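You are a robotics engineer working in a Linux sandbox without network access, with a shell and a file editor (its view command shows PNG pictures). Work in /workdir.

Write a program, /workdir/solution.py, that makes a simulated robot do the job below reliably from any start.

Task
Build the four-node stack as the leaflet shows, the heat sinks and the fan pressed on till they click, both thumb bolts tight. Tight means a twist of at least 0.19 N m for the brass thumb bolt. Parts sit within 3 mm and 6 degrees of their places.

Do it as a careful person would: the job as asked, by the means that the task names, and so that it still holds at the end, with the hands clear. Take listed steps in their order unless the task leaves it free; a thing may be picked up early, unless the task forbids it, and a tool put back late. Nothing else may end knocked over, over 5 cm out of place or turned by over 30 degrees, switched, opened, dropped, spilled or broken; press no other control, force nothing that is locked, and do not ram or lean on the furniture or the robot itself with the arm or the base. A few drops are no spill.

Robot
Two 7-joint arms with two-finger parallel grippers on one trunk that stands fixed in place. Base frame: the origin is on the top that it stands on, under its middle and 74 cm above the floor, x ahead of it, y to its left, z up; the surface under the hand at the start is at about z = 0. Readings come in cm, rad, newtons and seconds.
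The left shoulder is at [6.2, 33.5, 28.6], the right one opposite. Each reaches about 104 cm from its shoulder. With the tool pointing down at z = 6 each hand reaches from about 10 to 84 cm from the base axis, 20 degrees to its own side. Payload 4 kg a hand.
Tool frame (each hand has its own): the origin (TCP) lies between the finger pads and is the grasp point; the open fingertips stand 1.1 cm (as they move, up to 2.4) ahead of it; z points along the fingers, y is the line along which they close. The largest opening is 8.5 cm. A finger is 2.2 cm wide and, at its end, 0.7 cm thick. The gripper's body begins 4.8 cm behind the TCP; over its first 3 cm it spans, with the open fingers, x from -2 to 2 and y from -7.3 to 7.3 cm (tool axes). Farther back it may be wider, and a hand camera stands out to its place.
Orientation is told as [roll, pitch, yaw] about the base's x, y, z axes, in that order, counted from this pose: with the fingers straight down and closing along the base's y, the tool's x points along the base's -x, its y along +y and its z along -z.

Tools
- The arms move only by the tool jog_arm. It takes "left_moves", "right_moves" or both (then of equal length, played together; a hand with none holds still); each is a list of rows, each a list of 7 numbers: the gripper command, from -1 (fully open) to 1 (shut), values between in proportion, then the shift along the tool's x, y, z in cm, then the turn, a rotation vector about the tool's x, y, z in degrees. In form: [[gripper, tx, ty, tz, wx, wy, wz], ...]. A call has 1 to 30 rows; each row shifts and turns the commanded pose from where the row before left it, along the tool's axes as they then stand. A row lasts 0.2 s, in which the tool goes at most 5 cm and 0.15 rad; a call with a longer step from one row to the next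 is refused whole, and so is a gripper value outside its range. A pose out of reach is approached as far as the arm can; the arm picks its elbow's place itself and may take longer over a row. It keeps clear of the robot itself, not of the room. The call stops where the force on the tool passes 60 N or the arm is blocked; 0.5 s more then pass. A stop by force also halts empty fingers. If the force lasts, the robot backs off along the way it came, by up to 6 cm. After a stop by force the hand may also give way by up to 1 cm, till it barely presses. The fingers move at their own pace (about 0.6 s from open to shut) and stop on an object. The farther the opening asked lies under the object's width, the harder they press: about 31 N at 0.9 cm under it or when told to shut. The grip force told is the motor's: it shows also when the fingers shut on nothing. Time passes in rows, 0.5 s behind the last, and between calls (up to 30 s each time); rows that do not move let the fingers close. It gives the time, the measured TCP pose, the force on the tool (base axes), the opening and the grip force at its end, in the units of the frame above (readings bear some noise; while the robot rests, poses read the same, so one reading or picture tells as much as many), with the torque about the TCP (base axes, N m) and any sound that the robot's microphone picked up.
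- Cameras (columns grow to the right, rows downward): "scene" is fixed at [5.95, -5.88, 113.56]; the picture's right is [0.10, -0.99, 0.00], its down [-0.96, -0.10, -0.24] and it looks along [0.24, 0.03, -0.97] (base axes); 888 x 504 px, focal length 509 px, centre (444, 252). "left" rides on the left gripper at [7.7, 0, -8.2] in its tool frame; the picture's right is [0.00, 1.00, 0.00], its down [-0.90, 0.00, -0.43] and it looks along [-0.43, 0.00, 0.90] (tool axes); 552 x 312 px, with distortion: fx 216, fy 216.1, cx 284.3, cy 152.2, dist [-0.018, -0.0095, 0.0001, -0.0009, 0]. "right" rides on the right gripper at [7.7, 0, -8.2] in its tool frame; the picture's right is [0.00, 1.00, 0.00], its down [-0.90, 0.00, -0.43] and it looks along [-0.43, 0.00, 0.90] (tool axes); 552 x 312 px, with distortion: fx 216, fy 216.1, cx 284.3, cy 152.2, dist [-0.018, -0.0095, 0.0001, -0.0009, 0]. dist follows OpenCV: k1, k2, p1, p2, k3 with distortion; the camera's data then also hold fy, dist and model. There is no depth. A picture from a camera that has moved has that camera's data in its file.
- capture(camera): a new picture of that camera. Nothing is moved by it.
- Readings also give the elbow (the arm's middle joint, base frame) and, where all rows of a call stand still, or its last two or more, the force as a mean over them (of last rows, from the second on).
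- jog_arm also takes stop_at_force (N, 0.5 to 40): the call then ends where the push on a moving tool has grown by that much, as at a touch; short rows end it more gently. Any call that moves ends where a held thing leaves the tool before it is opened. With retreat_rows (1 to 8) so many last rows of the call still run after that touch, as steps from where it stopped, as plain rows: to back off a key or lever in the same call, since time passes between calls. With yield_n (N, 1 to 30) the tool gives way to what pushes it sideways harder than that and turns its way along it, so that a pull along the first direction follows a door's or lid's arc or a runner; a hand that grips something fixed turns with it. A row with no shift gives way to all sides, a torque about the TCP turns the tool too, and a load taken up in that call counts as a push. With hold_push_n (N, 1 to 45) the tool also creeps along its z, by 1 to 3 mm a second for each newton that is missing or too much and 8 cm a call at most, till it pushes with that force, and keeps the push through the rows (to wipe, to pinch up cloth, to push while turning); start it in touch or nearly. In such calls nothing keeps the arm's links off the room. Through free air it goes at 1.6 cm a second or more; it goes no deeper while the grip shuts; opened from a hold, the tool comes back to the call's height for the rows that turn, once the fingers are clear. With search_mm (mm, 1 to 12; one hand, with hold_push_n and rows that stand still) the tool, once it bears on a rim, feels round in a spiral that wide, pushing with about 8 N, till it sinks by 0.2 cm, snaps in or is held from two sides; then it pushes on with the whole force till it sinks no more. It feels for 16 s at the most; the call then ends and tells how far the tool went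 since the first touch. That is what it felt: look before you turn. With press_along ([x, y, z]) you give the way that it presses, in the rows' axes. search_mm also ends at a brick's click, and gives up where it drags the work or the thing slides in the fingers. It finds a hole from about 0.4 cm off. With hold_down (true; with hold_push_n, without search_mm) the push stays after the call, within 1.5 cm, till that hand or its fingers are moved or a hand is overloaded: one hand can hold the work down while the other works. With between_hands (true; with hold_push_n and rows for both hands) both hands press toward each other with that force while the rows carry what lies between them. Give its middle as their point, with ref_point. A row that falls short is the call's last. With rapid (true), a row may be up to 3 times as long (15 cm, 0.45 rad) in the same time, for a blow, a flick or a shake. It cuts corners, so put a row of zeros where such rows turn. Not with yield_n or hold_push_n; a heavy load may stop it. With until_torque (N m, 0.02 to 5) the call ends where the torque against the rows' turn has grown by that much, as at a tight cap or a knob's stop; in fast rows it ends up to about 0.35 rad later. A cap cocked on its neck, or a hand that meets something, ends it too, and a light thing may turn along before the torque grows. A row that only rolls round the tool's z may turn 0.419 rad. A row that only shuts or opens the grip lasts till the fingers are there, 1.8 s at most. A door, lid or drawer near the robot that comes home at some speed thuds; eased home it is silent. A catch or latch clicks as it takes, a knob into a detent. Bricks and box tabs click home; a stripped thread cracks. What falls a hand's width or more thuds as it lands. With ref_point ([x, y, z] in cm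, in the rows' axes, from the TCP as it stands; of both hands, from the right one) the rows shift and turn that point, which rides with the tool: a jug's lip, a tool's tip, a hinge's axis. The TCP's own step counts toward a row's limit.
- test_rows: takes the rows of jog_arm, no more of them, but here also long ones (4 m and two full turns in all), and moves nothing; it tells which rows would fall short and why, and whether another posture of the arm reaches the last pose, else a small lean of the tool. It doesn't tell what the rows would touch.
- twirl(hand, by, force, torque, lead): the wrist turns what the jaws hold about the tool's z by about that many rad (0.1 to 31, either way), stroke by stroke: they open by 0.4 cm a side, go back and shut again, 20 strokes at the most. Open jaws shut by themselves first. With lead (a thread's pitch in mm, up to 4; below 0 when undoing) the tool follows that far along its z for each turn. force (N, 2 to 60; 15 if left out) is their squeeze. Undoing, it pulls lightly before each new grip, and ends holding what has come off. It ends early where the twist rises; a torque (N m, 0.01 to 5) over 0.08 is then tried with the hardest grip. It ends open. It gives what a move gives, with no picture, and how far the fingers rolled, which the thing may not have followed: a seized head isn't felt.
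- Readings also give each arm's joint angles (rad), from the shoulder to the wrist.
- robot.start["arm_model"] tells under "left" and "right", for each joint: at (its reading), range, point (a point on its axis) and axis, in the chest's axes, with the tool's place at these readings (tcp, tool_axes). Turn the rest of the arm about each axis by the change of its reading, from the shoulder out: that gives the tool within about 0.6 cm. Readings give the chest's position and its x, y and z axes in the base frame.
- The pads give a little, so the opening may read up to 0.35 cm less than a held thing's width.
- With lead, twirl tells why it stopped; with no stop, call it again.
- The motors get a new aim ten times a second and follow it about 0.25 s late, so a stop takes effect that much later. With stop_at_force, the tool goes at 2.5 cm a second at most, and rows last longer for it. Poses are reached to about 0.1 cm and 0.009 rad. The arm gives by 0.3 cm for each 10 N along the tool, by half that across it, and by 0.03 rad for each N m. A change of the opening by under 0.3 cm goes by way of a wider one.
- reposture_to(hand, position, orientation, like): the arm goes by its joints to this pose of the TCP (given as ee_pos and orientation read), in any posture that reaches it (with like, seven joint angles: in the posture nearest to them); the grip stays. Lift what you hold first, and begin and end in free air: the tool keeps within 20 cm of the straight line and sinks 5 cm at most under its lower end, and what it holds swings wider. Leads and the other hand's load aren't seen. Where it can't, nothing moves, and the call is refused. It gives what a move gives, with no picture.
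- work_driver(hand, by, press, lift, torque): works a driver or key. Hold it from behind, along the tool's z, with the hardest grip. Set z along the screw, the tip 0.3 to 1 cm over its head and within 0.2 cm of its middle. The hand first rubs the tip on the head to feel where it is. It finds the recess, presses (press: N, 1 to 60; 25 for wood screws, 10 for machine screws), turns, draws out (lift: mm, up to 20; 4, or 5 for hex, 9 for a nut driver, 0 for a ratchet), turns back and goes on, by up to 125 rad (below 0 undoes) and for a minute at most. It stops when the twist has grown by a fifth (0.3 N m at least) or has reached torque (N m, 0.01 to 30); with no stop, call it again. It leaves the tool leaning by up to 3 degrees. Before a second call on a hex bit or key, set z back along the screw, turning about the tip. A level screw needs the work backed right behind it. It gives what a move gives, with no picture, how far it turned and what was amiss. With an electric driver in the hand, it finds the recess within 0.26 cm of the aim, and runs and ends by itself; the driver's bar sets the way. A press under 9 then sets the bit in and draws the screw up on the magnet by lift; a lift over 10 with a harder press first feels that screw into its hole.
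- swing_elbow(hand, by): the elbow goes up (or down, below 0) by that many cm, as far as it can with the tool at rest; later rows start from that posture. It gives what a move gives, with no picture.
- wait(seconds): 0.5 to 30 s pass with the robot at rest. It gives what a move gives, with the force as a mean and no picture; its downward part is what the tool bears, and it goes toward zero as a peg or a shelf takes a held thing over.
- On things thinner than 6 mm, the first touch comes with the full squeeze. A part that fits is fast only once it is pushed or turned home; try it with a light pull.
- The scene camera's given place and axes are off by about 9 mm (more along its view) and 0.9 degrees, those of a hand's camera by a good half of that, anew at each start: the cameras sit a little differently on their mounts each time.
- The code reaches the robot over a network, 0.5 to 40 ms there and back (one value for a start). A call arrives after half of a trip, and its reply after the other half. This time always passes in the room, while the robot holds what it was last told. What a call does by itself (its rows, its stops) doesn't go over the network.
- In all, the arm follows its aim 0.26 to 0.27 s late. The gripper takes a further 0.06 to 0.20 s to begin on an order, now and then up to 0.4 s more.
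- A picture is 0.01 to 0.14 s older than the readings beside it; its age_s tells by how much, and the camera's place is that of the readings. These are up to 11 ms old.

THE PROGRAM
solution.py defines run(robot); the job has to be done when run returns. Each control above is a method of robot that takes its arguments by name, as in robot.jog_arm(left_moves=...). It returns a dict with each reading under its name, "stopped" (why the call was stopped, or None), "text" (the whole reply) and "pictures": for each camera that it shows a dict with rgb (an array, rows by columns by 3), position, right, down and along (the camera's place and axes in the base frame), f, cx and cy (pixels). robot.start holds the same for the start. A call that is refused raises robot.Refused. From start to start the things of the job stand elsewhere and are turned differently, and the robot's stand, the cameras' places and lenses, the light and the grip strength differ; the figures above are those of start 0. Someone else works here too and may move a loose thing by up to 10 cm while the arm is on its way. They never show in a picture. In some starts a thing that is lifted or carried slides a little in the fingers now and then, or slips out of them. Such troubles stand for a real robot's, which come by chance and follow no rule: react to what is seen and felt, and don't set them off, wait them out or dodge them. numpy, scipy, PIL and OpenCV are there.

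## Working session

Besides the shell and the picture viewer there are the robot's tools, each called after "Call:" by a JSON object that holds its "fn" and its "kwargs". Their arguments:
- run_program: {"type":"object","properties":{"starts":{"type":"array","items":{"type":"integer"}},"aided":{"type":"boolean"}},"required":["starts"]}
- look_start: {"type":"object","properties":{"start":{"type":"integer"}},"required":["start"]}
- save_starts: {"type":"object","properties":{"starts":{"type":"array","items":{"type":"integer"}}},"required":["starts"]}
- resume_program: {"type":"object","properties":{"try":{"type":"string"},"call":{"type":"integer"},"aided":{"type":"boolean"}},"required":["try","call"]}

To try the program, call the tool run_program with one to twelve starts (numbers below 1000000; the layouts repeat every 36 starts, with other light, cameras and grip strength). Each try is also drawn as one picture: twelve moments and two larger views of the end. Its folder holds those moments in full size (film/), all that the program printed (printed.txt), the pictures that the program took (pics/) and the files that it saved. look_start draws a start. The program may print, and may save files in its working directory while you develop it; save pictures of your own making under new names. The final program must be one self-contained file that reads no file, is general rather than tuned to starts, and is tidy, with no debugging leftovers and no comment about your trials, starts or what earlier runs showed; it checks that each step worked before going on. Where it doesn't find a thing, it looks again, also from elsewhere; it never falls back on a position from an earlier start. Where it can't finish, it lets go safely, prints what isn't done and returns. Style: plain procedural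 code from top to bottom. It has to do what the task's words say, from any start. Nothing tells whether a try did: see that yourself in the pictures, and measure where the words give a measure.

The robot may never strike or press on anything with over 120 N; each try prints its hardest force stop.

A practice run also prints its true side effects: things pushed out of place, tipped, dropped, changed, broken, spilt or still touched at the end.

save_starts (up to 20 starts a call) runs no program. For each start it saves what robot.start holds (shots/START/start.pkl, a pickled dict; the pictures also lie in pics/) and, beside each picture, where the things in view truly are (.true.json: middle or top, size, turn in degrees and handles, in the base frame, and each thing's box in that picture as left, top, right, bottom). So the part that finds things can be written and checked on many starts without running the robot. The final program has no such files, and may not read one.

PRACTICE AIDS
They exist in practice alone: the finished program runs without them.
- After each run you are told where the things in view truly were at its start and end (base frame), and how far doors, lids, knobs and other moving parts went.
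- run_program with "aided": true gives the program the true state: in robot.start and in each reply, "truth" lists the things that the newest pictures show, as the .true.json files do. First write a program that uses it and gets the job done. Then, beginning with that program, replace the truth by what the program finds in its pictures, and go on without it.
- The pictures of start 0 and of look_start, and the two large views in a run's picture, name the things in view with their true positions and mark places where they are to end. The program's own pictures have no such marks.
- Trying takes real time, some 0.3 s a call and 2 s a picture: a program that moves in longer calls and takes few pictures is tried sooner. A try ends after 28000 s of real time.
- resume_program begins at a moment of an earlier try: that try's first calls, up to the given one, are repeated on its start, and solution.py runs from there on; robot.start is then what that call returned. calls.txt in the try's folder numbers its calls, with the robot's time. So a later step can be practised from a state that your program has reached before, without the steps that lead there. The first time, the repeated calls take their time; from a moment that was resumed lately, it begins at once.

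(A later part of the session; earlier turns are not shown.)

View /workdir/viz/a.png

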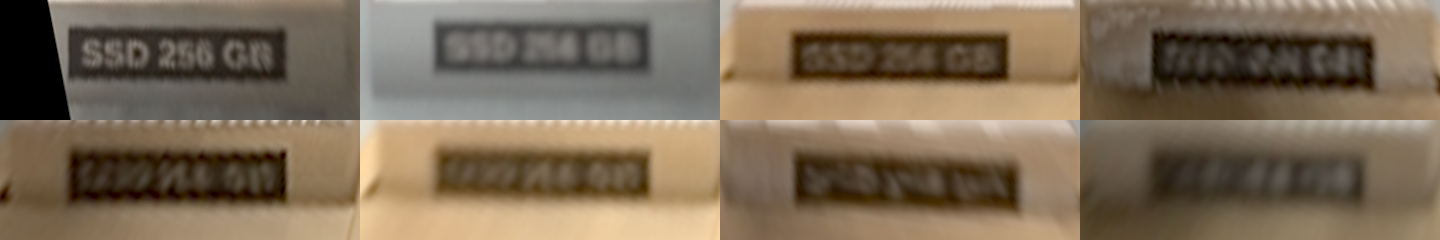

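```bash
cd /workdir && grep -rhoE "stopped[^:]*: [^\\n]*" runs/*/log.txt runs/*/printed.txt 2>/dev/null | sed -E 's/[0-9.]+/N/g; s/left|right/H/g' | cut -c1-10 | sort | uniq -c | head -3; grep -rh "as much as" runs/00*/*.txt | head -2 | cut -c1-700; grep -h "REFUSED" runs/01*/log.txt | cut -c1-260 | head; grep -h "heard" runs/01[1-8]*/log.txt | sed -E 's/.*heard/heard/' | sort | uniq -c;  grep -h "stopped\|reach" runs/01[1-8]*/log.txt | sed -E 's/.*(stopped|reach)/\1/; s/[0-9.]+/N/g' | cut -c1-170 | sort | uniq -c
```

```text
      2 stopped (H
     54 stopped in
      2 stopped': 
cmove left [26  1  2] -> t=46.5 [25.99, 1.03, 3.8] [0.002, 0.0, 1.742] F[0.4, 0.5, 0.2] T[0.0, -0.02, -0.02] o=0.02 g=24.7 q=[1.016, 0.609, 0.014, 2.084, -0.024, 0.449, 0.417] stopped in row 4 (left hand): the force on the tool changed by as much as was asked; the commanded pose now lies on the row's line, as far along as the tool got ["left joints allow a turn about the tool's z of: [3.84, -4.538]", "stopped in row 4 (left hand): the force on the tool changed by as much as was asked; the commanded pose now lies on the row's line, as far along as the tool got"]
t=50.0 [26.02, 1.0, 3.77] [0.004, 0.0, 1.742] F[-0.8, 0.6, 1.5] T[0.03, -0.01, 0.02] o=0.02 g=25.1 q=[1.014, 0.611, 0.01, 2.082, -0.021, 0.45, 0.414] stopped in row 4 (left hand): the force on the tool changed by as much as was asked; the commanded pose now lies on the row's line, as far along as the tool got ["left joints allow a turn about the tool's z of: [3.84, -4.538]", "stopped in row 4 (left hand): the force on the tool changed by as much as was asked; the commanded pose now lies on the row's line, as far along as the tool got"]
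     13 heard: snap TOUCH
      2 stopped (right hand): the held thing left the tool; the commanded pose is now the measured one
      1 stopped in row N (left hand): the held thing left the tool; the commanded pose is now the measured one
      2 stopped in row N (right hand): it sank and bears again, or is held from two sides; the commanded pose is now the measured one
      1 stopped in row N (right hand): the held thing left the tool; the commanded pose is now the measured one
      5 stopped in row N (right hand): the torque grew by the amount asked; the commanded pose is now the measured one
      5 stopped', 'the jaws are shut, and hold nothing'), ('time_s', N), ('fingers rolled', N), ('strokes', N), ('pictures', {})]
      1 stopped', 'the twist at the wrist rose to the torque asked for'), ('time_s', N), ('fingers rolled', N), ('strokes', N), ('pictures', {})]
      4 stopped', None), ('time_s', N), ('fingers rolled', N), ('strokes', N), ('pictures', {})]
      5 stopped: the jaws are shut, and hold nothing
      3 stopped: the twist at the wrist rose to the torque asked for
```

```bash
cd /workdir && wc -l src/*.py && cat src/00_head.py src/10_geometry.py src/20_models.py
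```

```text
   20 src/00_head.py
  139 src/10_geometry.py
  152 src/20_models.py
  296 src/30_arm.py
  157 src/40_camera.py
   43 src/45_calibrate.py
  255 src/50_find.py
  167 src/55_search.py
  163 src/60_plan.py
  177 src/70_handle.py
 1569 total
"""Builds the four-node stack: per deck a board, a drive and a heat sink, then roof, fan and bolts.

Lengths are in cm and poses are 4 x 4 matrices in the base frame. A part's own frame has x to
its right, y to its back and its origin in the middle of its underside.
"""
import cv2
import numpy as np
from scipy.optimize import least_squares
from scipy.sparse.csgraph import dijkstra
from scipy.spatial.transform import Rotation

HANDS = ("left", "right")
TOOL_DOWN = np.diag([-1.0, 1.0, -1.0])

STATE = {}    # the robot, its latest reply and where the walls are
ARMS = {}     # per hand: kinematics, commanded pose, opening, camera mount and load
MODELS = {}   # per kind of thing: its shape and what it looks like
THINGS = []   # everything that has been found on the bench
STACK = []    # the base and the parts seated on it so far
RANDOM = np.random.default_rng(0)


# ---------------------------------------------------------------- geometry

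def turns(axis, angles):
    """Rotation matrices about the x (0), y (1) or z (2) axis."""
    angles = np.asarray(angles, float)
    i, j = (axis + 1) % 3, (axis + 2) % 3
    matrix = np.zeros(angles.shape + (3, 3))
    matrix[..., axis, axis] = 1
    matrix[..., i, i] = matrix[..., j, j] = np.cos(angles)
    matrix[..., j, i] = np.sin(angles)
    matrix[..., i, j] = -np.sin(angles)
    return matrix


def pose_of(position, rotation):
    pose = np.eye(4)
    pose[:3, :3] = rotation
    pose[:3, 3] = position
    return pose


def shift(x, y, z):
    return pose_of([x, y, z], np.eye(3))


def turn(axis, degrees):
    return pose_of([0, 0, 0], turns(axis, np.radians(degrees)))


def nudge(step):
    """The pose for a shift and a rotation vector."""
    return pose_of(step[:3], Rotation.from_rotvec(step[3:]).as_matrix())


def inverse(pose):
    return np.linalg.inv(pose)


def apply(pose, points):
    return np.asarray(points, float) @ pose[:3, :3].T + pose[:3, 3]


def unit(vectors):
    return vectors / np.maximum(np.linalg.norm(vectors, axis=-1, keepdims=True), 1e-9)


def step_between(first, second):
    """Shift and rotation vector from one pose to another, in the axes of the first."""
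    change = inverse(first) @ second
    return np.r_[change[:3, 3], Rotation.from_matrix(change[:3, :3]).as_rotvec()]


def distance(first, second):
    return np.linalg.norm(first[:3, 3] - second[:3, 3])


def solids_of(boxes, pose=np.eye(4), radius=0.0):
    """Boxes (low corner, high corner) as solids: rows of centre, axes, half sizes and rounding."""
    boxes = np.array(boxes, float)
    solids = np.zeros((len(boxes), 16))
    solids[:, :3] = apply(pose, (boxes[:, :3] + boxes[:, 3:6]) / 2)
    solids[:, 3:12] = pose[:3, :3].ravel()
    solids[:, 12:15] = (boxes[:, 3:6] - boxes[:, :3]) / 2
    solids[:, 15] = radius
    return solids


def axes_of(solids):
    return solids[..., 3:12].reshape(solids.shape[:-1] + (3, 3))


def placed(solids, poses):
    """One copy of the solids for each pose."""
    poses = np.reshape(poses, (-1, 4, 4))
    copies = np.repeat(solids[None], len(poses), axis=0)
    copies[..., :3] = solids[:, :3] @ poses[:, :3, :3].transpose(0, 2, 1) + poses[:, None, :3, 3]
    copies[..., 3:12] = (poses[:, None, :3, :3] @ axes_of(solids)).reshape(len(poses), len(solids), 9)
    return copies


def extents(solids):
    return np.einsum("...ij,...j->...i", abs(axes_of(solids)), solids[..., 12:15]) + solids[..., 15:]


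def gaps(first, second):
    """Lower bound of the gap within each pair of solids, by separating axes."""
    back = axes_of(first).transpose(0, 2, 1)
    rotation = back @ axes_of(second)
    size = abs(rotation)
    offset = np.einsum("nij,nj->ni", back, second[:, :3] - first[:, :3])
    a, b = first[:, 12:15], second[:, 12:15]
    faces_a = abs(offset) - a - np.einsum("nij,nj->ni", size, b)
    faces_b = abs(np.einsum("ni,nij->nj", offset, rotation)) - b - np.einsum("ni,nij->nj", a, size)
    p, q = [1, 2, 0], [2, 0, 1]
    across = abs(offset[:, q, None] * rotation[:, p] - offset[:, p, None] * rotation[:, q])
    across -= a[:, p, None] * size[:, q] + a[:, q, None] * size[:, p]
    across -= b[:, None, p] * size[:, :, q] + b[:, None, q] * size[:, :, p]
    across = np.where(size < 0.999, across / np.sqrt(np.maximum(1 - size ** 2, 1e-3)), -99)
    gap = np.maximum(np.maximum(faces_a, faces_b).max(axis=1), across.max(axis=(1, 2)))
    return gap - first[:, 15] - second[:, 15]


def clearance(groups, obstacles, enough=3.0):
    """For each group of solids, its smallest gap to the obstacles, up to `enough`."""
    result = np.full(len(groups), float(enough))
    if not len(groups) or not len(obstacles):
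        return result
    reach, size = extents(groups) + enough, extents(obstacles)
    low, high = groups[..., :3] - reach, groups[..., :3] + reach
    near = ((obstacles[:, :3] + size > low.min(axis=(0, 1))) & (obstacles[:, :3] - size < high.max(axis=(0, 1))))
    obstacles, size = obstacles[near.all(axis=1)], size[near.all(axis=1)]
    for first in range(0, len(groups), 100):
        part = slice(first, first + 100)
        close = True
        for axis in range(3):
            close = close & (high[part, :, None, axis] > obstacles[:, axis] - size[:, axis])
            close = close & (low[part, :, None, axis] < obstacles[:, axis] + size[:, axis])
        group, solid, obstacle = np.nonzero(close)
        np.minimum.at(result, first + group, gaps(groups[first + group, solid], obstacles[obstacle]))
    return result


def ray_depths(origins, directions, solids):
    """Where each ray enters each solid, in lengths of its direction; infinite if it misses."""
    axes = axes_of(solids)
    enter, leave = -np.inf, np.inf
    for k in range(3):
        start = np.reshape(origins, (-1, 3)) @ axes[:, :, k].T - (solids[:, :3] * axes[:, :, k]).sum(axis=1)
        rate = directions @ axes[:, :, k].T + 1e-12
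        half = (solids[:, 12 + k] + solids[:, 15] - 0.004) / abs(rate)
        enter, leave = np.maximum(enter, -start / rate - half), np.minimum(leave, -start / rate + half)
    return np.where((leave > enter) & (leave > 0), enter, np.inf)


def hidden(points, eyes, solids):
    """Whether a solid stands between each point and the eye."""
    return (ray_depths(points, eyes - points, solids) < 1).any(axis=1)


# ---------------------------------------------------------------- what the things look like

# Per paint: hue and its tolerance in degrees, least and most saturation.
HUES = {"blue": (220, 25, 0.25, 1.2), "green": (125, 45, 0.2, 1.2), "yellow": (48, 11, 0.38, 1.2),
        "red": (3, 14, 0.5, 1.2), "pink": (350, 18, 0.2, 0.62), "wood": (34, 11, 0.3, 0.8),
        "brass": (40, 13, 0.58, 1.2)}
PAINTS = (*HUES, "black", "white", "grey", "print", "metal", "label", "air")
DECKS = ("blue deck", "green deck", "yellow deck", "red deck")
BOLT_HOLES = ((-5.25, 4.45), (5.25, -4.45))
RACK_SLOTS = (-6, -2, 2, 6)
BASE_HEIGHT, DECK_HEIGHT = 1.4, 2.8
ROD_LENGTH, KNOB_BOTTOM, KNOB_TOP, HOLDER_FLOOR = 13.0, 13.3, 14.6, 0.4


def block(x, y, length, width, bottom, top, paint="air"):
    return [[x - length / 2, y - width / 2, bottom, x + length / 2, y + width / 2, top, PAINTS.index(paint)]]


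def carve(blocks):
    """The boxes that remain when each block of air is cut out of the blocks listed before it."""
    boxes = []
    for new in np.array(blocks, float):
        if PAINTS[int(new[6])] != "air":
            boxes.append(new)
            continue
        whole, boxes = boxes, []
        for box in whole:
            if (np.minimum(box[3:6], new[3:6]) - np.maximum(box[:3], new[:3]) < 1e-6).any():
                boxes.append(box)
                continue
            for side in range(6):
                if (new[side] - box[side]) * (1 if side < 3 else -1) > 1e-6:
                    boxes.append(box.copy())
                    boxes[-1][(side + 3) % 6] = box[side] = new[side]
    return np.array(boxes)


def paint_at(boxes, points):
    """The paint of the last box that holds each point; -1 outside of all."""
    inside = ((points[:, None] > boxes[:, :3]) & (points[:, None] < boxes[:, 3:6])).all(axis=2)
    return np.where(inside.any(axis=1), boxes[::-1, 6][inside[:, ::-1].argmax(axis=1)], -1)


def spaced(low, high, spacing):
    count = max(round((high - low) / spacing), 1)
    return low + (np.arange(count) + 0.49) * (high - low) / count


def box_edges(boxes, spacing):
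    """Points and directions on the outer edges of the boxes and on the borders between their paints."""
    edges = []
    for box in boxes:
        for along, a, b in ((0, 1, 2), (1, 2, 0), (2, 0, 1)):
            places = spaced(box[along], box[along + 3], spacing)
            for side_a, side_b in ((a, b), (a + 3, b), (a, b + 3), (a + 3, b + 3)):
                points = np.zeros((len(places), 7))
                points[:, along], points[:, a], points[:, b], points[:, 3 + along] = places, box[side_a], box[side_b], 1
                around = np.array([paint_at(boxes, points[:, :3] + 0.02 * (i * np.eye(3)[a] + j * np.eye(3)[b]))
                                   for i in (-1, 1) for j in (-1, 1)])
                filled = (around >= 0).sum(axis=0)
                mixed = ((around >= 0) & (around != around.max(axis=0))).any(axis=0)
                edges.append(points[((filled == 1) | (mixed & (filled < 4))) & (box[along + 3] - box[along] > 0.45)])
    return np.vstack(edges)


def box_faces(boxes, spacing):
    """Points just outside the faces of the boxes, each with its paint."""
    faces = []
    for box in boxes[boxes[:, 6] <= PAINTS.index("print")]:
        for side in range(6):
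            lines = [spaced(box[k], box[k + 3], spacing) for k in range(3)]
            lines[side % 3] = [box[side] + (0.02 if side > 2 else -0.02)]
            points = np.array(np.meshgrid(*lines, box[6])).reshape(4, -1).T
            if np.delete(box[3:6] - box[:3], side % 3).min() > 0.35:
                faces.append(points[paint_at(boxes, points[:, :3]) < 0])
    return np.vstack(faces)


def ring(x, y, z, radius):
    angles = spaced(0, 2 * np.pi, min(0.3 / radius, 0.8))
    return np.array([[x + radius * np.cos(a), y + radius * np.sin(a), z, -np.sin(a), np.cos(a), 0, 0] for a in angles])


def outline(radius, bottom, top):
    """The two sides of an upright cylinder, which depend on where it is seen from."""
    return np.array([[0, 0, z, 0, 0, 1, side] for z in spaced(bottom, top, 0.35) for side in (-radius, radius)])


def add_model(kind, blocks, period, curves=(), square=True):
    """Registers a kind of thing; it looks the same every `period` degrees about its upright axis."""
    boxes = carve(blocks)
    bounds = np.r_[boxes[:, :3].min(axis=0), boxes[:, 3:6].max(axis=0)]
    spacing = 0.12 * np.sqrt((bounds[3:5] - bounds[:2]).max())
    edges = list(curves) + [box_edges(boxes, spacing)] * square
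    MODELS[kind] = {"solids": solids_of(boxes), "hull": solids_of([bounds]), "period": period,
                    "edges": RANDOM.permutation(np.vstack(edges)),
                    "faces": RANDOM.permutation(box_faces(boxes, 2 * spacing))}


def corner_posts(height, paint):
    posts = [block(side * x, y, 1.5, 1.5, 0.3, height, paint) for x, y in BOLT_HOLES for side in (-1, 1)]
    return sum(posts + [block(x, y, 1.0, 1.0, 0.3, height) for x, y in BOLT_HOLES], [])


def corner_pins(height, paint):
    return block(-5.25, -4.45, 0.8, 0.8, height, height + 0.6, paint) + block(5.25, 4.45, 0.5, 0.5, height, height + 0.6, paint)


def build_part_models():
    add_model("base", block(0, 0, 14, 12.8, 0, BASE_HEIGHT, "grey") + corner_pins(BASE_HEIGHT, "grey"), 360,
              [ring(x, y, BASE_HEIGHT, 0.33) for x, y in BOLT_HOLES])
    for kind in DECKS:
        paint = kind.split()[0]
        blocks = block(0, 0, 12, 10.4, 0, 0.3, paint) + corner_posts(DECK_HEIGHT, paint) + corner_pins(DECK_HEIGHT, paint)
        blocks += block(0, 3.9, 7.8, 1.8, 0.3, 1.2, paint) + block(0, 3.9, 7.15, 1.25, 0.3, 1.2)
        add_model(kind, sum((block(x, -1.7, 0.8, 3.2, 0, 0.3) for x in (-2.4, -0.8, 0.8)), blocks), 360)
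    blocks = block(0, 0, 8.5, 5.6, 0, 0.16, "green") + block(-0.95, 2.4, 4.9, 0.5, 0.16, 0.4, "label")
    blocks += block(-1.2, 0, 3.34, 2.74, 0.16, 0.58, "label") + block(-1.2, 0, 2.92, 2.32, 0.16, 0.58)
    for part in ((-1.2, 0, 2.4, 1.8, 0.16, 0.34), (3.4, -1.82, 1.9, 1.46, 0.16, 1.66), (3.4, -0.03, 1.9, 1.45, 0.16, 1.66),
                 (3.4, 1.86, 1.9, 1.58, 0.16, 1.51), (-2.8, -2.45, 0.78, 0.63, 0.16, 0.42), (-1.2, -2.45, 0.78, 0.63, 0.16, 0.42)):
        blocks += block(*part, "metal")
    add_model("board", blocks, 360, [ring(x, y, 0.16, 0.17) for x in (-3.85, 1.95) for y in (-2.4, 2.4)])
    blocks = block(0, 0, 7, 1.1, 0, 2.2, "metal") + block(0, 0, 4.4, 1.1, 0.6, 1.62, "black")
    add_model("drive", blocks, 180)
    add_model("heat sink", block(0, 0, 2.8, 2.2, 0, 1.3, "black"), 180)
    fins = MODELS["heat sink"]["edges"]
    fins[:, :2] *= 1 - fins[:, 2:3] * [0.015, 0.045]
    blocks = block(0, 0, 12, 10.4, 0, 0.3, "white") + corner_posts(1.0, "white") + block(0, 0, 5.68, 5.68, 0.3, 1.1, "white")
    add_model("roof", blocks + block(0, 0, 5.15, 5.15, 0.3, 1.1) + block(0, 0, 4.2, 4.2, 0, 0.3), 360)
    add_model("fan", block(0, 0, 5, 5, 0, 2, "black"), 90, [ring(0, 0, 2, 0.97)])
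    blocks = block(0, 0, 0.36, 0.36, 0, KNOB_BOTTOM, "metal") + block(0, 0, 1.68, 1.68, KNOB_BOTTOM, KNOB_TOP, "brass")
    add_model("bolt", blocks, 30, [ring(0, 0, KNOB_TOP, 1.22), ring(0, 0, KNOB_BOTTOM, 1.22),
                                   outline(1.22, KNOB_BOTTOM, KNOB_TOP), outline(0.27, 0, ROD_LENGTH)], square=False)
    MODELS["bolt"]["hull"] = solids_of(block(0, 0, 0.6, 0.6, 0, KNOB_BOTTOM) + block(0, 0, 2.4, 2.4, KNOB_BOTTOM, KNOB_TOP))
    for kind, half, y, z, paint in (("base", 1.6, -5.7, BASE_HEIGHT, "print"), ("roof", 1.6, -4.25, 0.3, "print"),
                                    ("drive", 3.2, 0, 2.2, "grey")):
        stripe = [[x, y, z + 0.02, PAINTS.index(paint)] for x in np.linspace(-half, half, 12)]
        MODELS[kind]["faces"] = np.vstack([stripe, MODELS[kind]["faces"]])
    label = np.linalg.norm(MODELS["fan"]["faces"][:, :3] - [0, 0, 2], axis=1) < 0.95
    MODELS["fan"]["faces"][label, 3] = PAINTS.index("white")


def build_fixture_models():
    ridges = [block(0, y, 16, 1.2, 0.6, 1.6, "pink") for y in (-8.8, -3.4, 3.4, 8.8)]
    add_model("mat", sum(ridges, block(0, 0, 16, 21.5, 0, 0.6, "pink")), 180)
    slots = [block(0, y, 7.25, 1.35, 0.5, 1.3) for y in RACK_SLOTS]
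    add_model("rack", sum(slots, block(0, 0, 8.8, 15.6, 0, 1.3, "wood")), 180)
    add_model("holder", block(0, 0, 9, 3.6, 0, 4.45, "grey"), 180)
    add_model("leaflet", block(0.1, 0, 0.2, 42, 0, 30, "print"), 360)
    add_model("clutter", block(0, 0, 3, 3, 0, 4, "grey"), 90)
```

```bash
cd /workdir && cat src/30_arm.py src/40_camera.py
```

```text
# ---------------------------------------------------------------- the arms

def call(name, **arguments):
    """Runs a control of the robot and keeps its readings."""
    STATE["reply"] = getattr(STATE["robot"], name)(**arguments)
    return STATE["reply"]


def reading(hand, name):
    return np.array(STATE["reply"][f"{hand}_{name}"], float)


def tool_pose(hand):
    rotation = Rotation.from_euler("xyz", reading(hand, "orientation")).as_matrix()
    return pose_of(reading(hand, "ee_pos"), rotation @ TOOL_DOWN)


def other(hand):
    return HANDS[hand == "left"]


def learn_arm(hand):
    """Turns the given arm model back to its zero posture, in which the arm points straight up."""
    start = STATE["robot"].start
    model = start["arm_model"][hand]
    points, axes = np.array(model["point"] + [model["tcp"]]), unit(np.array(model["axis"]))
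    tool = np.array(model["tool_axes"]).T
    for i in range(6, -1, -1):
        back = Rotation.from_rotvec(-axes[i] * model["at"][i]).as_matrix()
        points[i + 1:] = points[i] + (points[i + 1:] - points[i]) @ back.T
        axes[i + 1:] = axes[i + 1:] @ back.T
        tool = back @ tool
    ARMS[hand] = {"points": points + start["chest position"], "signs": np.sign(axes.sum(axis=1)),
                  "tool": np.round(tool), "limits": np.array(model["range"])[:, 1], "aim": tool_pose(hand),
                  "grip": -1.0, "load": None, "mount": np.eye(4), "offsets": []}


def link_poses(hand, joints):
    """Poses of the seven links and of the tool, for each row of joint angles."""
    arm = ARMS[hand]
    angles = np.reshape(joints, (-1, 7)) * arm["signs"]
    poses = np.tile(np.eye(4), (len(angles), 8, 1, 1))
    rotation, position = np.eye(3), arm["points"][0]
    for i in range(7):
        rotation = rotation @ turns(1 if i % 2 else 2, angles[:, i])
        poses[:, i, :3, :3], poses[:, i, :3, 3] = rotation, position
        position = position + rotation @ (arm["points"][i + 1] - arm["points"][i])
    poses[:, 7, :3, :3], poses[:, 7, :3, 3] = rotation @ arm["tool"], position
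    return poses


def solve_joints(hand, poses, swing):
    """Joint angles for each tool pose with the third joint at `swing`, and whether they are usable."""
    arm = ARMS[hand]
    points, poses = arm["points"], np.reshape(poses, (-1, 4, 4))
    upper, fore = points[3, 2] - points[1, 2], points[5, 2] - points[3, 2]
    out, back = points[2, 1] - points[0, 1], points[5, 1] - points[2, 1]
    wrist = poses[:, :3, 3] - poses[:, :3, 2] * (points[7, 2] - points[5, 2]) - [*points[0, :2], points[1, 2]]
    third = np.full(len(poses), float(swing))
    a, b = 2 * upper * fore, 2 * out * fore * np.sin(swing)
    rest = (wrist ** 2).sum(axis=1) - upper ** 2 - fore ** 2 - out ** 2 - back ** 2 - 2 * out * back * np.cos(swing)
    fourth = np.arctan2(b, a) + np.arccos(np.clip(rest / np.hypot(a, b), -1, 1))
    local = np.c_[fore * np.sin(fourth), back + 0 * fourth, fore * np.cos(fourth)] @ turns(2, swing).T + [0, out, upper]
    ahead = np.sqrt(np.maximum(wrist[:, 0] ** 2 + wrist[:, 1] ** 2 - local[:, 1] ** 2, 0))
    first = np.arctan2(wrist[:, 1], wrist[:, 0]) - np.arctan2(local[:, 1], ahead)
    second = np.arctan2(ahead, wrist[:, 2]) - np.arctan2(local[:, 0], local[:, 2])
    forearm = turns(2, first) @ turns(1, second) @ turns(2, third) @ turns(1, fourth)
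    bend = forearm.transpose(0, 2, 1) @ poses[:, :3, :3] @ arm["tool"].T
    side = np.where(abs(np.arctan2(bend[:, 1, 2], bend[:, 0, 2])) < 2.3, 1, -1)
    joints = np.c_[first, second, third, fourth, np.arctan2(side * bend[:, 1, 2], side * bend[:, 0, 2]),
                   side * np.arccos(np.clip(bend[:, 2, 2], -1, 1)),
                   np.arctan2(side * bend[:, 2, 1], -side * bend[:, 2, 0])] * arm["signs"]
    usable = (abs(joints) < arm["limits"] - [0.3, 0.2, 0.2, 0.05, 0.2, 0.06, 0.15]).all(axis=1)
    return joints, usable & (fourth > 0.35) & (ahead > 8) & (abs(joints[:, 5]) > 0.2)


def finger_reach(opening):
    """How far the fingertips stand ahead of the TCP at this opening."""
    return np.sqrt(5.75 ** 2 - (opening / 2 - 0.55) ** 2) - 3.32


def finger_solids(narrow, wide):
    """The room that the two fingers take between two openings, in the tool frame."""
    tip = max(finger_reach(narrow), finger_reach(wide))
    boxes = [[-1.1, narrow / 2, tip - 1.4, 1.1, wide / 2 + 0.8, tip],
             [-1.1, narrow / 2, tip - 3.7, 1.1, wide / 2 + 1.05, tip - 1.4]]
    return np.vstack([solids_of(boxes), solids_of(boxes, turn(2, 180))])


def hand_solids(opening):
    """The gripper without its fingers, with cameras and wrist, in the tool frame."""
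    tip, side = finger_reach(opening), opening / 2
    wide = max(side + 3.1, 6.7)
    links = [[-2, side - 0.1, tip - 5.4, 2, side + 1.6, tip - 3.6], [-1.4, side, tip - 5.9, 1.4, side + 3.1, tip - 4.4]]
    body = [[-2, -4, -10.3, 2, 4, -4.8], [-2, -wide, -9.3, 2, wide, -5.2], [-2, -side - 4, -5.5, 2, side + 4, tip - 5.9],
            [-5.8, -2, -12, -3, 2, -8.3], [6.4, -2.1, -11.5, 10, 2.1, -8.0], [3, -1, -12.6, 7, 1, -10.2],
            [3, -4.6, -17, 7.7, 4.6, -13.6]]
    return np.vstack([solids_of(links), solids_of(links, turn(2, 180)), solids_of(body),
                      solids_of([[0, 0, -31, 0, 0, -12.5]], radius=3.9)])


def link_solids(poses):
    """Upper arm, elbow, forearm and wrist as capsules, for each set of link poses."""
    capsules = ((2, [0, 0, -3, 0, 0, 21], 5.5), (3, [0, -3, 0, 0, 3, 0], 4.8),
                (4, [0, 0, -21, 0, 0, 6], 4.8), (5, [0, -2.5, 0, 0, 2.5, 0], 3.9))
    return np.hstack([placed(solids_of([box], radius=radius), poses[:, link]) for link, box, radius in capsules])


def robot_solids(hand, with_other=True):
    """What this arm has to avoid of the robot: the columns, the mast and the other arm."""
    solids = [solids_of([[-10, -4.5, 0, 5, 4.5, 13]]), solids_of([[-9, 0, 0, -1, 0, 100]], radius=2.5)]
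    for arm in ARMS.values():
        x, y, top = *arm["points"][0, :2], arm["points"][1, 2]
        solids += [solids_of([[x, y, 0, x, y, top]], radius=4.8), solids_of([[x, y, top - 4, x, y, top]], radius=7)]
    if with_other:
        poses = link_poses(other(hand), reading(other(hand), "joint angles"))
        tool = np.vstack([hand_solids(8.5), finger_solids(0, 8.5)])
        solids += [link_solids(poses)[0], placed(tool, poses[:, 7])[0]]
    solids = np.vstack(solids)
    solids[:, 15] += 1.0
    return solids


def wall_solids():
    return solids_of([[-60, STATE["side wall"] - 30, -9, 120, STATE["side wall"], 150],
                      [STATE["back wall"], -150, -9, STATE["back wall"] + 30, 150, 150]])


def thing_solids(things, shape="hull"):
    return np.vstack([np.zeros((0, 16))] + [placed(MODELS[t["kind"]][shape], t["pose"])[0] for t in things])


def standing(*apart):
    """The things that no hand holds, apart from those named."""
    apart += tuple(arm["load"] for arm in ARMS.values())
    return [thing for thing in THINGS if not any(thing is one for one in apart)]


def travel_clearance(hand, joints, with_other=True):
    """The free space around the arm, its hand and its load, for each row of joint angles."""
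    load, opening = ARMS[hand]["load"], float(reading(hand, "opening"))
    tool = [hand_solids(opening), finger_solids(opening, opening)]
    if load:
        tool.append(placed(MODELS[load["kind"]]["hull"], load["in hand"])[0])
    poses = link_poses(hand, joints)
    links = link_solids(poses)
    links[..., 15] += 0.5
    room = np.vstack([wall_solids(), solids_of([[-9, -150, -9, 120, 150, 0]]), thing_solids(standing()),
                      robot_solids(hand, with_other)])
    return clearance(np.hstack([links, placed(np.vstack(tool), poses[:, 7])]), room)


def postures(hand, *lines):
    """For lists of tool poses, postures that reach all of a line with the links clear, and which exist."""
    room = np.vstack([wall_solids(), robot_solids(hand, False),
                      thing_solids([thing for thing in THINGS if "leaflet" in thing["kind"]])])
    lines = np.reshape(lines, (len(lines), -1, 4, 4))
    best, found = np.zeros(lines.shape[:2] + (7,)), np.zeros(lines.shape[1], bool)
    for swing in (0, 0.3, -0.3, 0.6, -0.6):
        wanted = np.flatnonzero(~found)
        joints, usable = map(np.array, zip(*[solve_joints(hand, poses[wanted], swing) for poses in lines]))
        good = usable.all(axis=0) & (abs(joints - joints[0]).max(axis=(0, 2)) < 0.9)
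        for row in joints:
            good[good] = clearance(link_solids(link_poses(hand, row[good])), room) > 1.2
        best[:, wanted[good]] = joints[:, good]
        found[wanted[good]] = True
    return best, found


def sweep(hand, start, end):
    """Postures along a move by the joints, about 2 cm apart at the hand."""
    ends = link_poses(hand, [start, end])[:, 7]
    count = 3 + int(distance(*ends) / 2 + abs(end - start).max() * 7)
    return np.linspace(start, end, count)


def find_route(hand, start, goal, spare):
    """The shortest clear chain of joint moves through raised and `spare` random postures, or None."""
    ends = link_poses(hand, [start, goal])[:, 7]
    nodes = [start, goal]
    for joints, pose in zip((start, goal), ends):
        raised = [shift(0, 0, rise) @ pose for rise in (3, 7, 12, 18, 26)]
        raised += [pose @ shift(0, 0, -back) for back in (6, 14)]
        for _ in range(spare):
            away = shift(*RANDOM.uniform([-18, -18, 0], [12, 18, 28]))
            raised.append(away @ pose @ nudge(np.r_[0, 0, 0, RANDOM.normal(0, [0.2, 0.2, 0.7])]))
        found, usable = solve_joints(hand, raised, joints[2] * ARMS[hand]["signs"][2])
        nodes += list(found[usable])
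    nodes += [np.r_[node[:6], roll] for node in nodes[:16] for roll in (start[6], goal[6])]
    nodes = np.array(nodes)
    free = travel_clearance(hand, nodes)
    keep = np.r_[True, True, free[2:] > min(1.5, free[:2].min())]
    nodes, free = nodes[keep], np.minimum(free[keep] - 0.25, 1.8)
    change = abs(nodes[:, None] - nodes)
    cost = change.max(axis=2) + 0.3 * change[..., :6].sum(axis=2) + 0.3
    checked = set()
    for _ in range(60 + 10 * spare):
        before = dijkstra(cost, indices=0, return_predecessors=True)[1]
        if before[1] < 0:
            break
        route = [1]
        while route[0]:
            route.insert(0, before[route[0]])
        for a, b in zip(route, route[1:]):
            if (a, b) not in checked:
                checked.add((a, b))
                path = sweep(hand, nodes[a], nodes[b])
                steps = np.arange(len(path))
                needed = np.minimum(np.minimum(free[a] + 0.1 * steps, free[b] + 0.1 * steps[::-1]), 1.8)
                if (travel_clearance(hand, path) < needed).any():
                    cost[a, b] = cost[b, a] = np.inf
                    break
        else:
            return nodes[route]
    return None


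def reposture(hand, start, end):
    """One move by the joints, in halves where the tool would stray far from a straight line."""
    path = link_poses(hand, sweep(hand, start, end))[:, 7]
    points = path[:, :3, 3]
    bulge = np.linalg.norm(points - np.linspace(points[0], points[-1], len(points)), axis=1).max()
    if bulge > 10 or points[:, 2].min() < points[[0, -1], 2].min() - 3:
        return reposture(hand, start, (start + end) / 2) and reposture(hand, (start + end) / 2, end)
    orientation = Rotation.from_matrix(path[-1, :3, :3] @ TOOL_DOWN).as_euler("xyz")
    try:
        reply = call("reposture_to", hand=hand, position=points[-1].tolist(), orientation=orientation.tolist(),
                     like=end.tolist())
    except STATE["robot"].Refused:
        return False
    arrived = not reply["stopped"] and distance(tool_pose(hand), path[-1]) < 1
    ARMS[hand]["aim"] = path[-1] if arrived else tool_pose(hand)
    return arrived


def follow_route(hand, goal):
    """Moves the arm to a posture around everything known; tells whether it got there."""
    for spare in (0, 12, 40):
        start = reading(hand, "joint angles")
        if abs(goal - start).max() < 0.01:
            return True
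        route = find_route(hand, start, goal, spare)
        if route is not None and all(reposture(hand, a, b) for a, b in zip(route, route[1:])):
            return True
        if load_lost(hand):
            break
    return False


def park(hand):
    """Folds an arm up above its own column, turned away from the work as far as the wall allows."""
    if tool_pose(hand)[2, 3] > 48:
        return
    outward = 1 if hand == "left" else -1
    roll = reading(hand, "joint angles")[6]
    options = np.array([[outward * bearing * ARMS[hand]["signs"][0], -0.25, 0, 1.35, 0, 1.75, last]
                        for last in (roll, 0) for bearing in (0.3, 0, -0.2)])
    follow_route(hand, options[np.argmax(travel_clearance(hand, options))])


def travel(hand, goal):
    park(other(hand))
    return follow_route(hand, goal)


def jog(hand, rows, **options):
    rows = [[ARMS[hand]["grip"], *map(float, row)] for row in rows]
    return call("jog_arm", **{f"{hand}_moves": rows}, **options)


def move_line(hand, goal, pace=2.0, **options):
    """Moves the tool straight to a pose, `pace` cm a row; tells whether it went all the way."""
    arm = ARMS[hand]
    start, step = arm["aim"], step_between(arm["aim"], goal)
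    count = int(np.clip(np.ceil(max(np.linalg.norm(step[:3]) / pace, np.linalg.norm(step[3:]) / 0.08)), 1, 30))
    rows = [np.r_[Rotation.from_rotvec(-step[3:] * i / count).apply(step[:3]), np.degrees(step[3:])] / count
            for i in range(count)]
    reply = jog(hand, rows, **options)
    short = bool(reply["stopped"]) or "out of reach" in reply["text"]
    done = step_between(start, tool_pose(hand))[:3] @ step[:3] / max(step[:3] @ step[:3], 1e-9)
    arm["aim"] = start @ nudge(step * np.clip(done, 0, 1)) if short else goal
    return not short


def set_opening(hand, opening):
    ARMS[hand]["grip"] = float(np.clip(1 - opening / 4.25, -1, 1))
    jog(hand, np.zeros((1, 6)))
    return float(reading(hand, "opening"))


def load_lost(hand):
    """Whether the fingers have closed past the thing that they should hold."""
    load = ARMS[hand]["load"]
    return bool(load) and reading(hand, "opening") < load["width"] - 0.45


# ---------------------------------------------------------------- pictures

def make_view(hand, picture):
    """A hand camera's picture with its geometry and the pixels that the robot does not cover."""
    given = pose_of(picture["position"], Rotation.from_matrix(
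        np.array([picture["right"], picture["down"], picture["along"]]).T).as_matrix())
    offsets = ARMS[hand]["offsets"]
    offsets.append(step_between(given, tool_pose(hand)))
    view = {"hand": hand, "rgb": np.array(picture["rgb"], np.uint8), "given": given,
            "tool": given @ nudge(np.mean(offsets, axis=0)), "opening": float(reading(hand, "opening")),
            "focal": np.array([picture["f"], picture.get("fy", picture["f"])]),
            "centre": np.array([picture["cx"], picture["cy"]]) - 0.5,
            "lens": np.array(picture.get("dist", np.zeros(5)), float), "robot": robot_solids(hand)}
    return view


def camera_pose(view):
    return view["given"] @ ARMS[view["hand"]]["mount"]


def to_pixels(view, local):
    """Pixels of points given in the camera's frame; far outside the picture for those it can't see."""
    depth = np.maximum(local[..., 2], 1e-3)
    x, y = local[..., 0] / depth, local[..., 1] / depth
    k1, k2, p1, p2, k3 = view["lens"]
    square = np.minimum(x * x + y * y, 2.6)
    scale = 1 + square * (k1 + square * (k2 + square * k3)) + 2 * np.clip(p1 * y + p2 * x, -0.01, 0.01)
    return np.stack([x * scale + p2 * square, y * scale + p1 * square], axis=-1) * view["focal"] + view["centre"]


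def project(view, points):
    return to_pixels(view, apply(inverse(camera_pose(view)), points))


def to_rays(view, pixels):
    """Directions of pixels in the camera's frame."""
    flat = ((np.reshape(pixels, (-1, 2)) - view["centre"]) / view["focal"]).reshape(-1, 1, 2)
    return unit(np.c_[cv2.undistortPoints(flat, np.eye(3), view["lens"])[:, 0], np.ones(len(flat))])


def sample(image, pixels, method=cv2.INTER_LINEAR):
    """The image's values at a table of pixels; zero outside of it."""
    return cv2.remap(image, np.clip(pixels, -9, 9999).astype(np.float32), None, method)


def open_pixels(view):
    """1 where the picture shows the bench and not the gripper, an arm or a leaflet."""
    if "open" not in view:
        height, width = view["rgb"].shape[:2]
        grid = np.dstack(np.meshgrid(np.arange(1, width, 3), np.arange(1, height, 3)))
        camera = camera_pose(view)
        gripper = np.vstack([finger_solids(view["opening"], view["opening"]), hand_solids(view["opening"])[:7]])
        robot = view["robot"].copy()
        robot[:, 15] = np.maximum(robot[:, 15] - 1.8, 0)
        solids = np.vstack([placed(gripper, view["tool"])[0], robot])
        rays = to_rays(view, grid) @ camera[:3, :3].T
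        covered = np.isfinite(ray_depths(camera[:3, 3], rays, solids)).any(axis=1)
        for thing in THINGS:
            if "leaflet" in thing["kind"]:
                depth = ray_depths(camera[:3, 3], rays, thing_solids([thing])).min(axis=1)
                covered |= np.isfinite(depth) & (camera[2, 3] + np.minimum(depth, 999) * rays[:, 2] > 2.5)
        mask = cv2.resize((~covered).reshape(grid.shape[:2]).astype(np.uint8), (width, height),
                          interpolation=cv2.INTER_NEAREST)
        view["open"] = cv2.erode(mask, np.ones((5, 5)), borderType=cv2.BORDER_CONSTANT, borderValue=0)
    return view["open"]


def take_view(hand):
    """Lets the arm settle and takes a picture."""
    call("wait", seconds=0.5)
    view, load = make_view(hand, STATE["robot"].capture(camera=hand)["pictures"][hand]), ARMS[hand]["load"]
    if load:
        load["pose"] = view["tool"] @ load["in hand"]
    return view


def look_at(hand, point, ranges, unlike=(), slant=0.35):
    """Takes a picture of a point from one of the given ranges, from another side than the views named."""
    camera = inverse(nudge(np.mean(ARMS[hand]["offsets"], axis=0)))
    poses, cost = [], []
    for rank, reach in enumerate(ranges):
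        spot = apply(camera, unit(np.array([0, -0.2, 1])) * reach)
        for yaw in range(0, 360, 20):
            for pitch, roll in ((0, 0), (18, 0), (-15, 0), (0, 18), (0, -18), (35, 0), (-30, 0), (15, 32), (15, -32)):
                rotation = (turn(2, yaw) @ turn(1, pitch) @ turn(0, roll))[:3, :3] @ TOOL_DOWN
                poses.append(pose_of(point - rotation @ spot, rotation))
                cost.append(0.5 * rank + 0.01 * np.hypot(pitch, roll))
    poses = np.array(poses)
    joints, found = postures(hand, poses)
    joints, cameras, cost = joints[0, found], poses[found] @ camera, np.array(cost)[found]
    sights = unit(cameras[:, :3, 3] - point)
    cost += 3 * abs(np.arccos(sights[:, 2]) - slant) + 0.6 * abs(joints - reading(hand, "joint angles")).max(axis=1)
    for view in unlike:
        earlier = camera_pose(view)
        cost += 8 * np.maximum(0.55 - np.linalg.norm(sights - unit(earlier[:3, 3] - point), axis=1), 0)
        cost += 1.2 * np.maximum(cameras[:, :3, 0] @ earlier[:3, 0], 0)
    screens = np.vstack([thing_solids(standing()), robot_solids(hand, False)])
    screens = screens[screens[:, 2] + extents(screens)[:, 2] > point[2] + 3]
    for corner in ([2, 0, 1], [-2, 0, 1], [0, 2, 1], [0, -2, 1]):
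        cost += hidden(np.tile(point + corner, (len(cost), 1)), cameras[:, :3, 3], screens)
    order = np.argsort(cost)
    for first in range(0, len(order), 40):
        batch = joints[order[first:first + 40]]
        for goal in batch[travel_clearance(hand, batch, False) > 1.8][:2]:
            if travel(hand, goal):
                view, load = take_view(hand), ARMS[hand]["load"]
                view["robot"] = np.vstack([view["robot"], thing_solids([load] if load else [])])
                return view
            if load_lost(hand):
                return None
    return None


def wall_foot(views, axis, lines, along):
    """Of lines across the bench, listed from the wall inward, the one where the wall's warm colour ends."""
    points = np.zeros((len(lines), len(along), 3))
    points[..., axis], points[..., 1 - axis] = lines[:, None], along
    falls, weights = np.zeros(len(lines) - 8), np.zeros(len(lines) - 8)
    for view in views:
        pixels = project(view, points)
        colour = sample(view["rgb"].astype(np.float32), pixels)
        warmth = (colour[..., 0] - colour[..., 2]) / (colour.sum(axis=2) + 20)
        seen = sample(open_pixels(view), pixels, cv2.INTER_NEAREST) > 0
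        seen = seen[:-8] & seen[8:]
        falls += (np.clip(warmth[:-8] - warmth[8:], -0.12, 0.12) * seen).sum(axis=1)
        weights += seen.sum(axis=1)
    fall = np.convolve(falls / (weights + 0.2 * len(along)), np.hanning(11) / 5, "same")
    first = np.argmax(fall > 0.6 * fall.max())
    return lines[4 + first + np.argmax(fall[first:first + 10])]


def find_walls(views):
    """The bench stands in a corner: finds the wall to its right and the one behind it."""
    side = wall_foot(views, 1, np.arange(-115, ARMS["right"]["points"][0, 1] - 5, 0.25), np.arange(10, 65, 0.5))
    STATE["side wall"] = side
    STATE["back wall"] = wall_foot(views, 0, np.arange(95, 60, -0.25), side + np.arange(1, 18, 0.25))


def survey(spots):
    """Pictures of the given spots of the bench, each from two sides, by the arm that stands better to it."""
    views = []
    for hand in HANDS[::-1]:
        mine = [np.array([x, y, 0.0]) for x, y, hands in spots if hand in hands]
        first = [look_at(hand, spot, (31, 37, 44)) for spot in mine]
        second = [look_at(hand, spot, (31, 37, 44), [view] if view else [])
                  for spot, view in zip(mine[::-1], first[::-1])]
        views += [view for view in first + second if view]
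    return views


def bench_spots():
    """Spots that cover the work place, with the hands that look at each."""
    spots = ((60, 12, "right"), (40, 14, "right"), (17, 16, "right"), (36, 38, "right"),
             (22, 48, "left"), (18, 68, "left"), (40, 66, "left"), (57, 74, "left"))
    return [(x, STATE["side wall"] + y, hand) for x, y, hand in spots]
```

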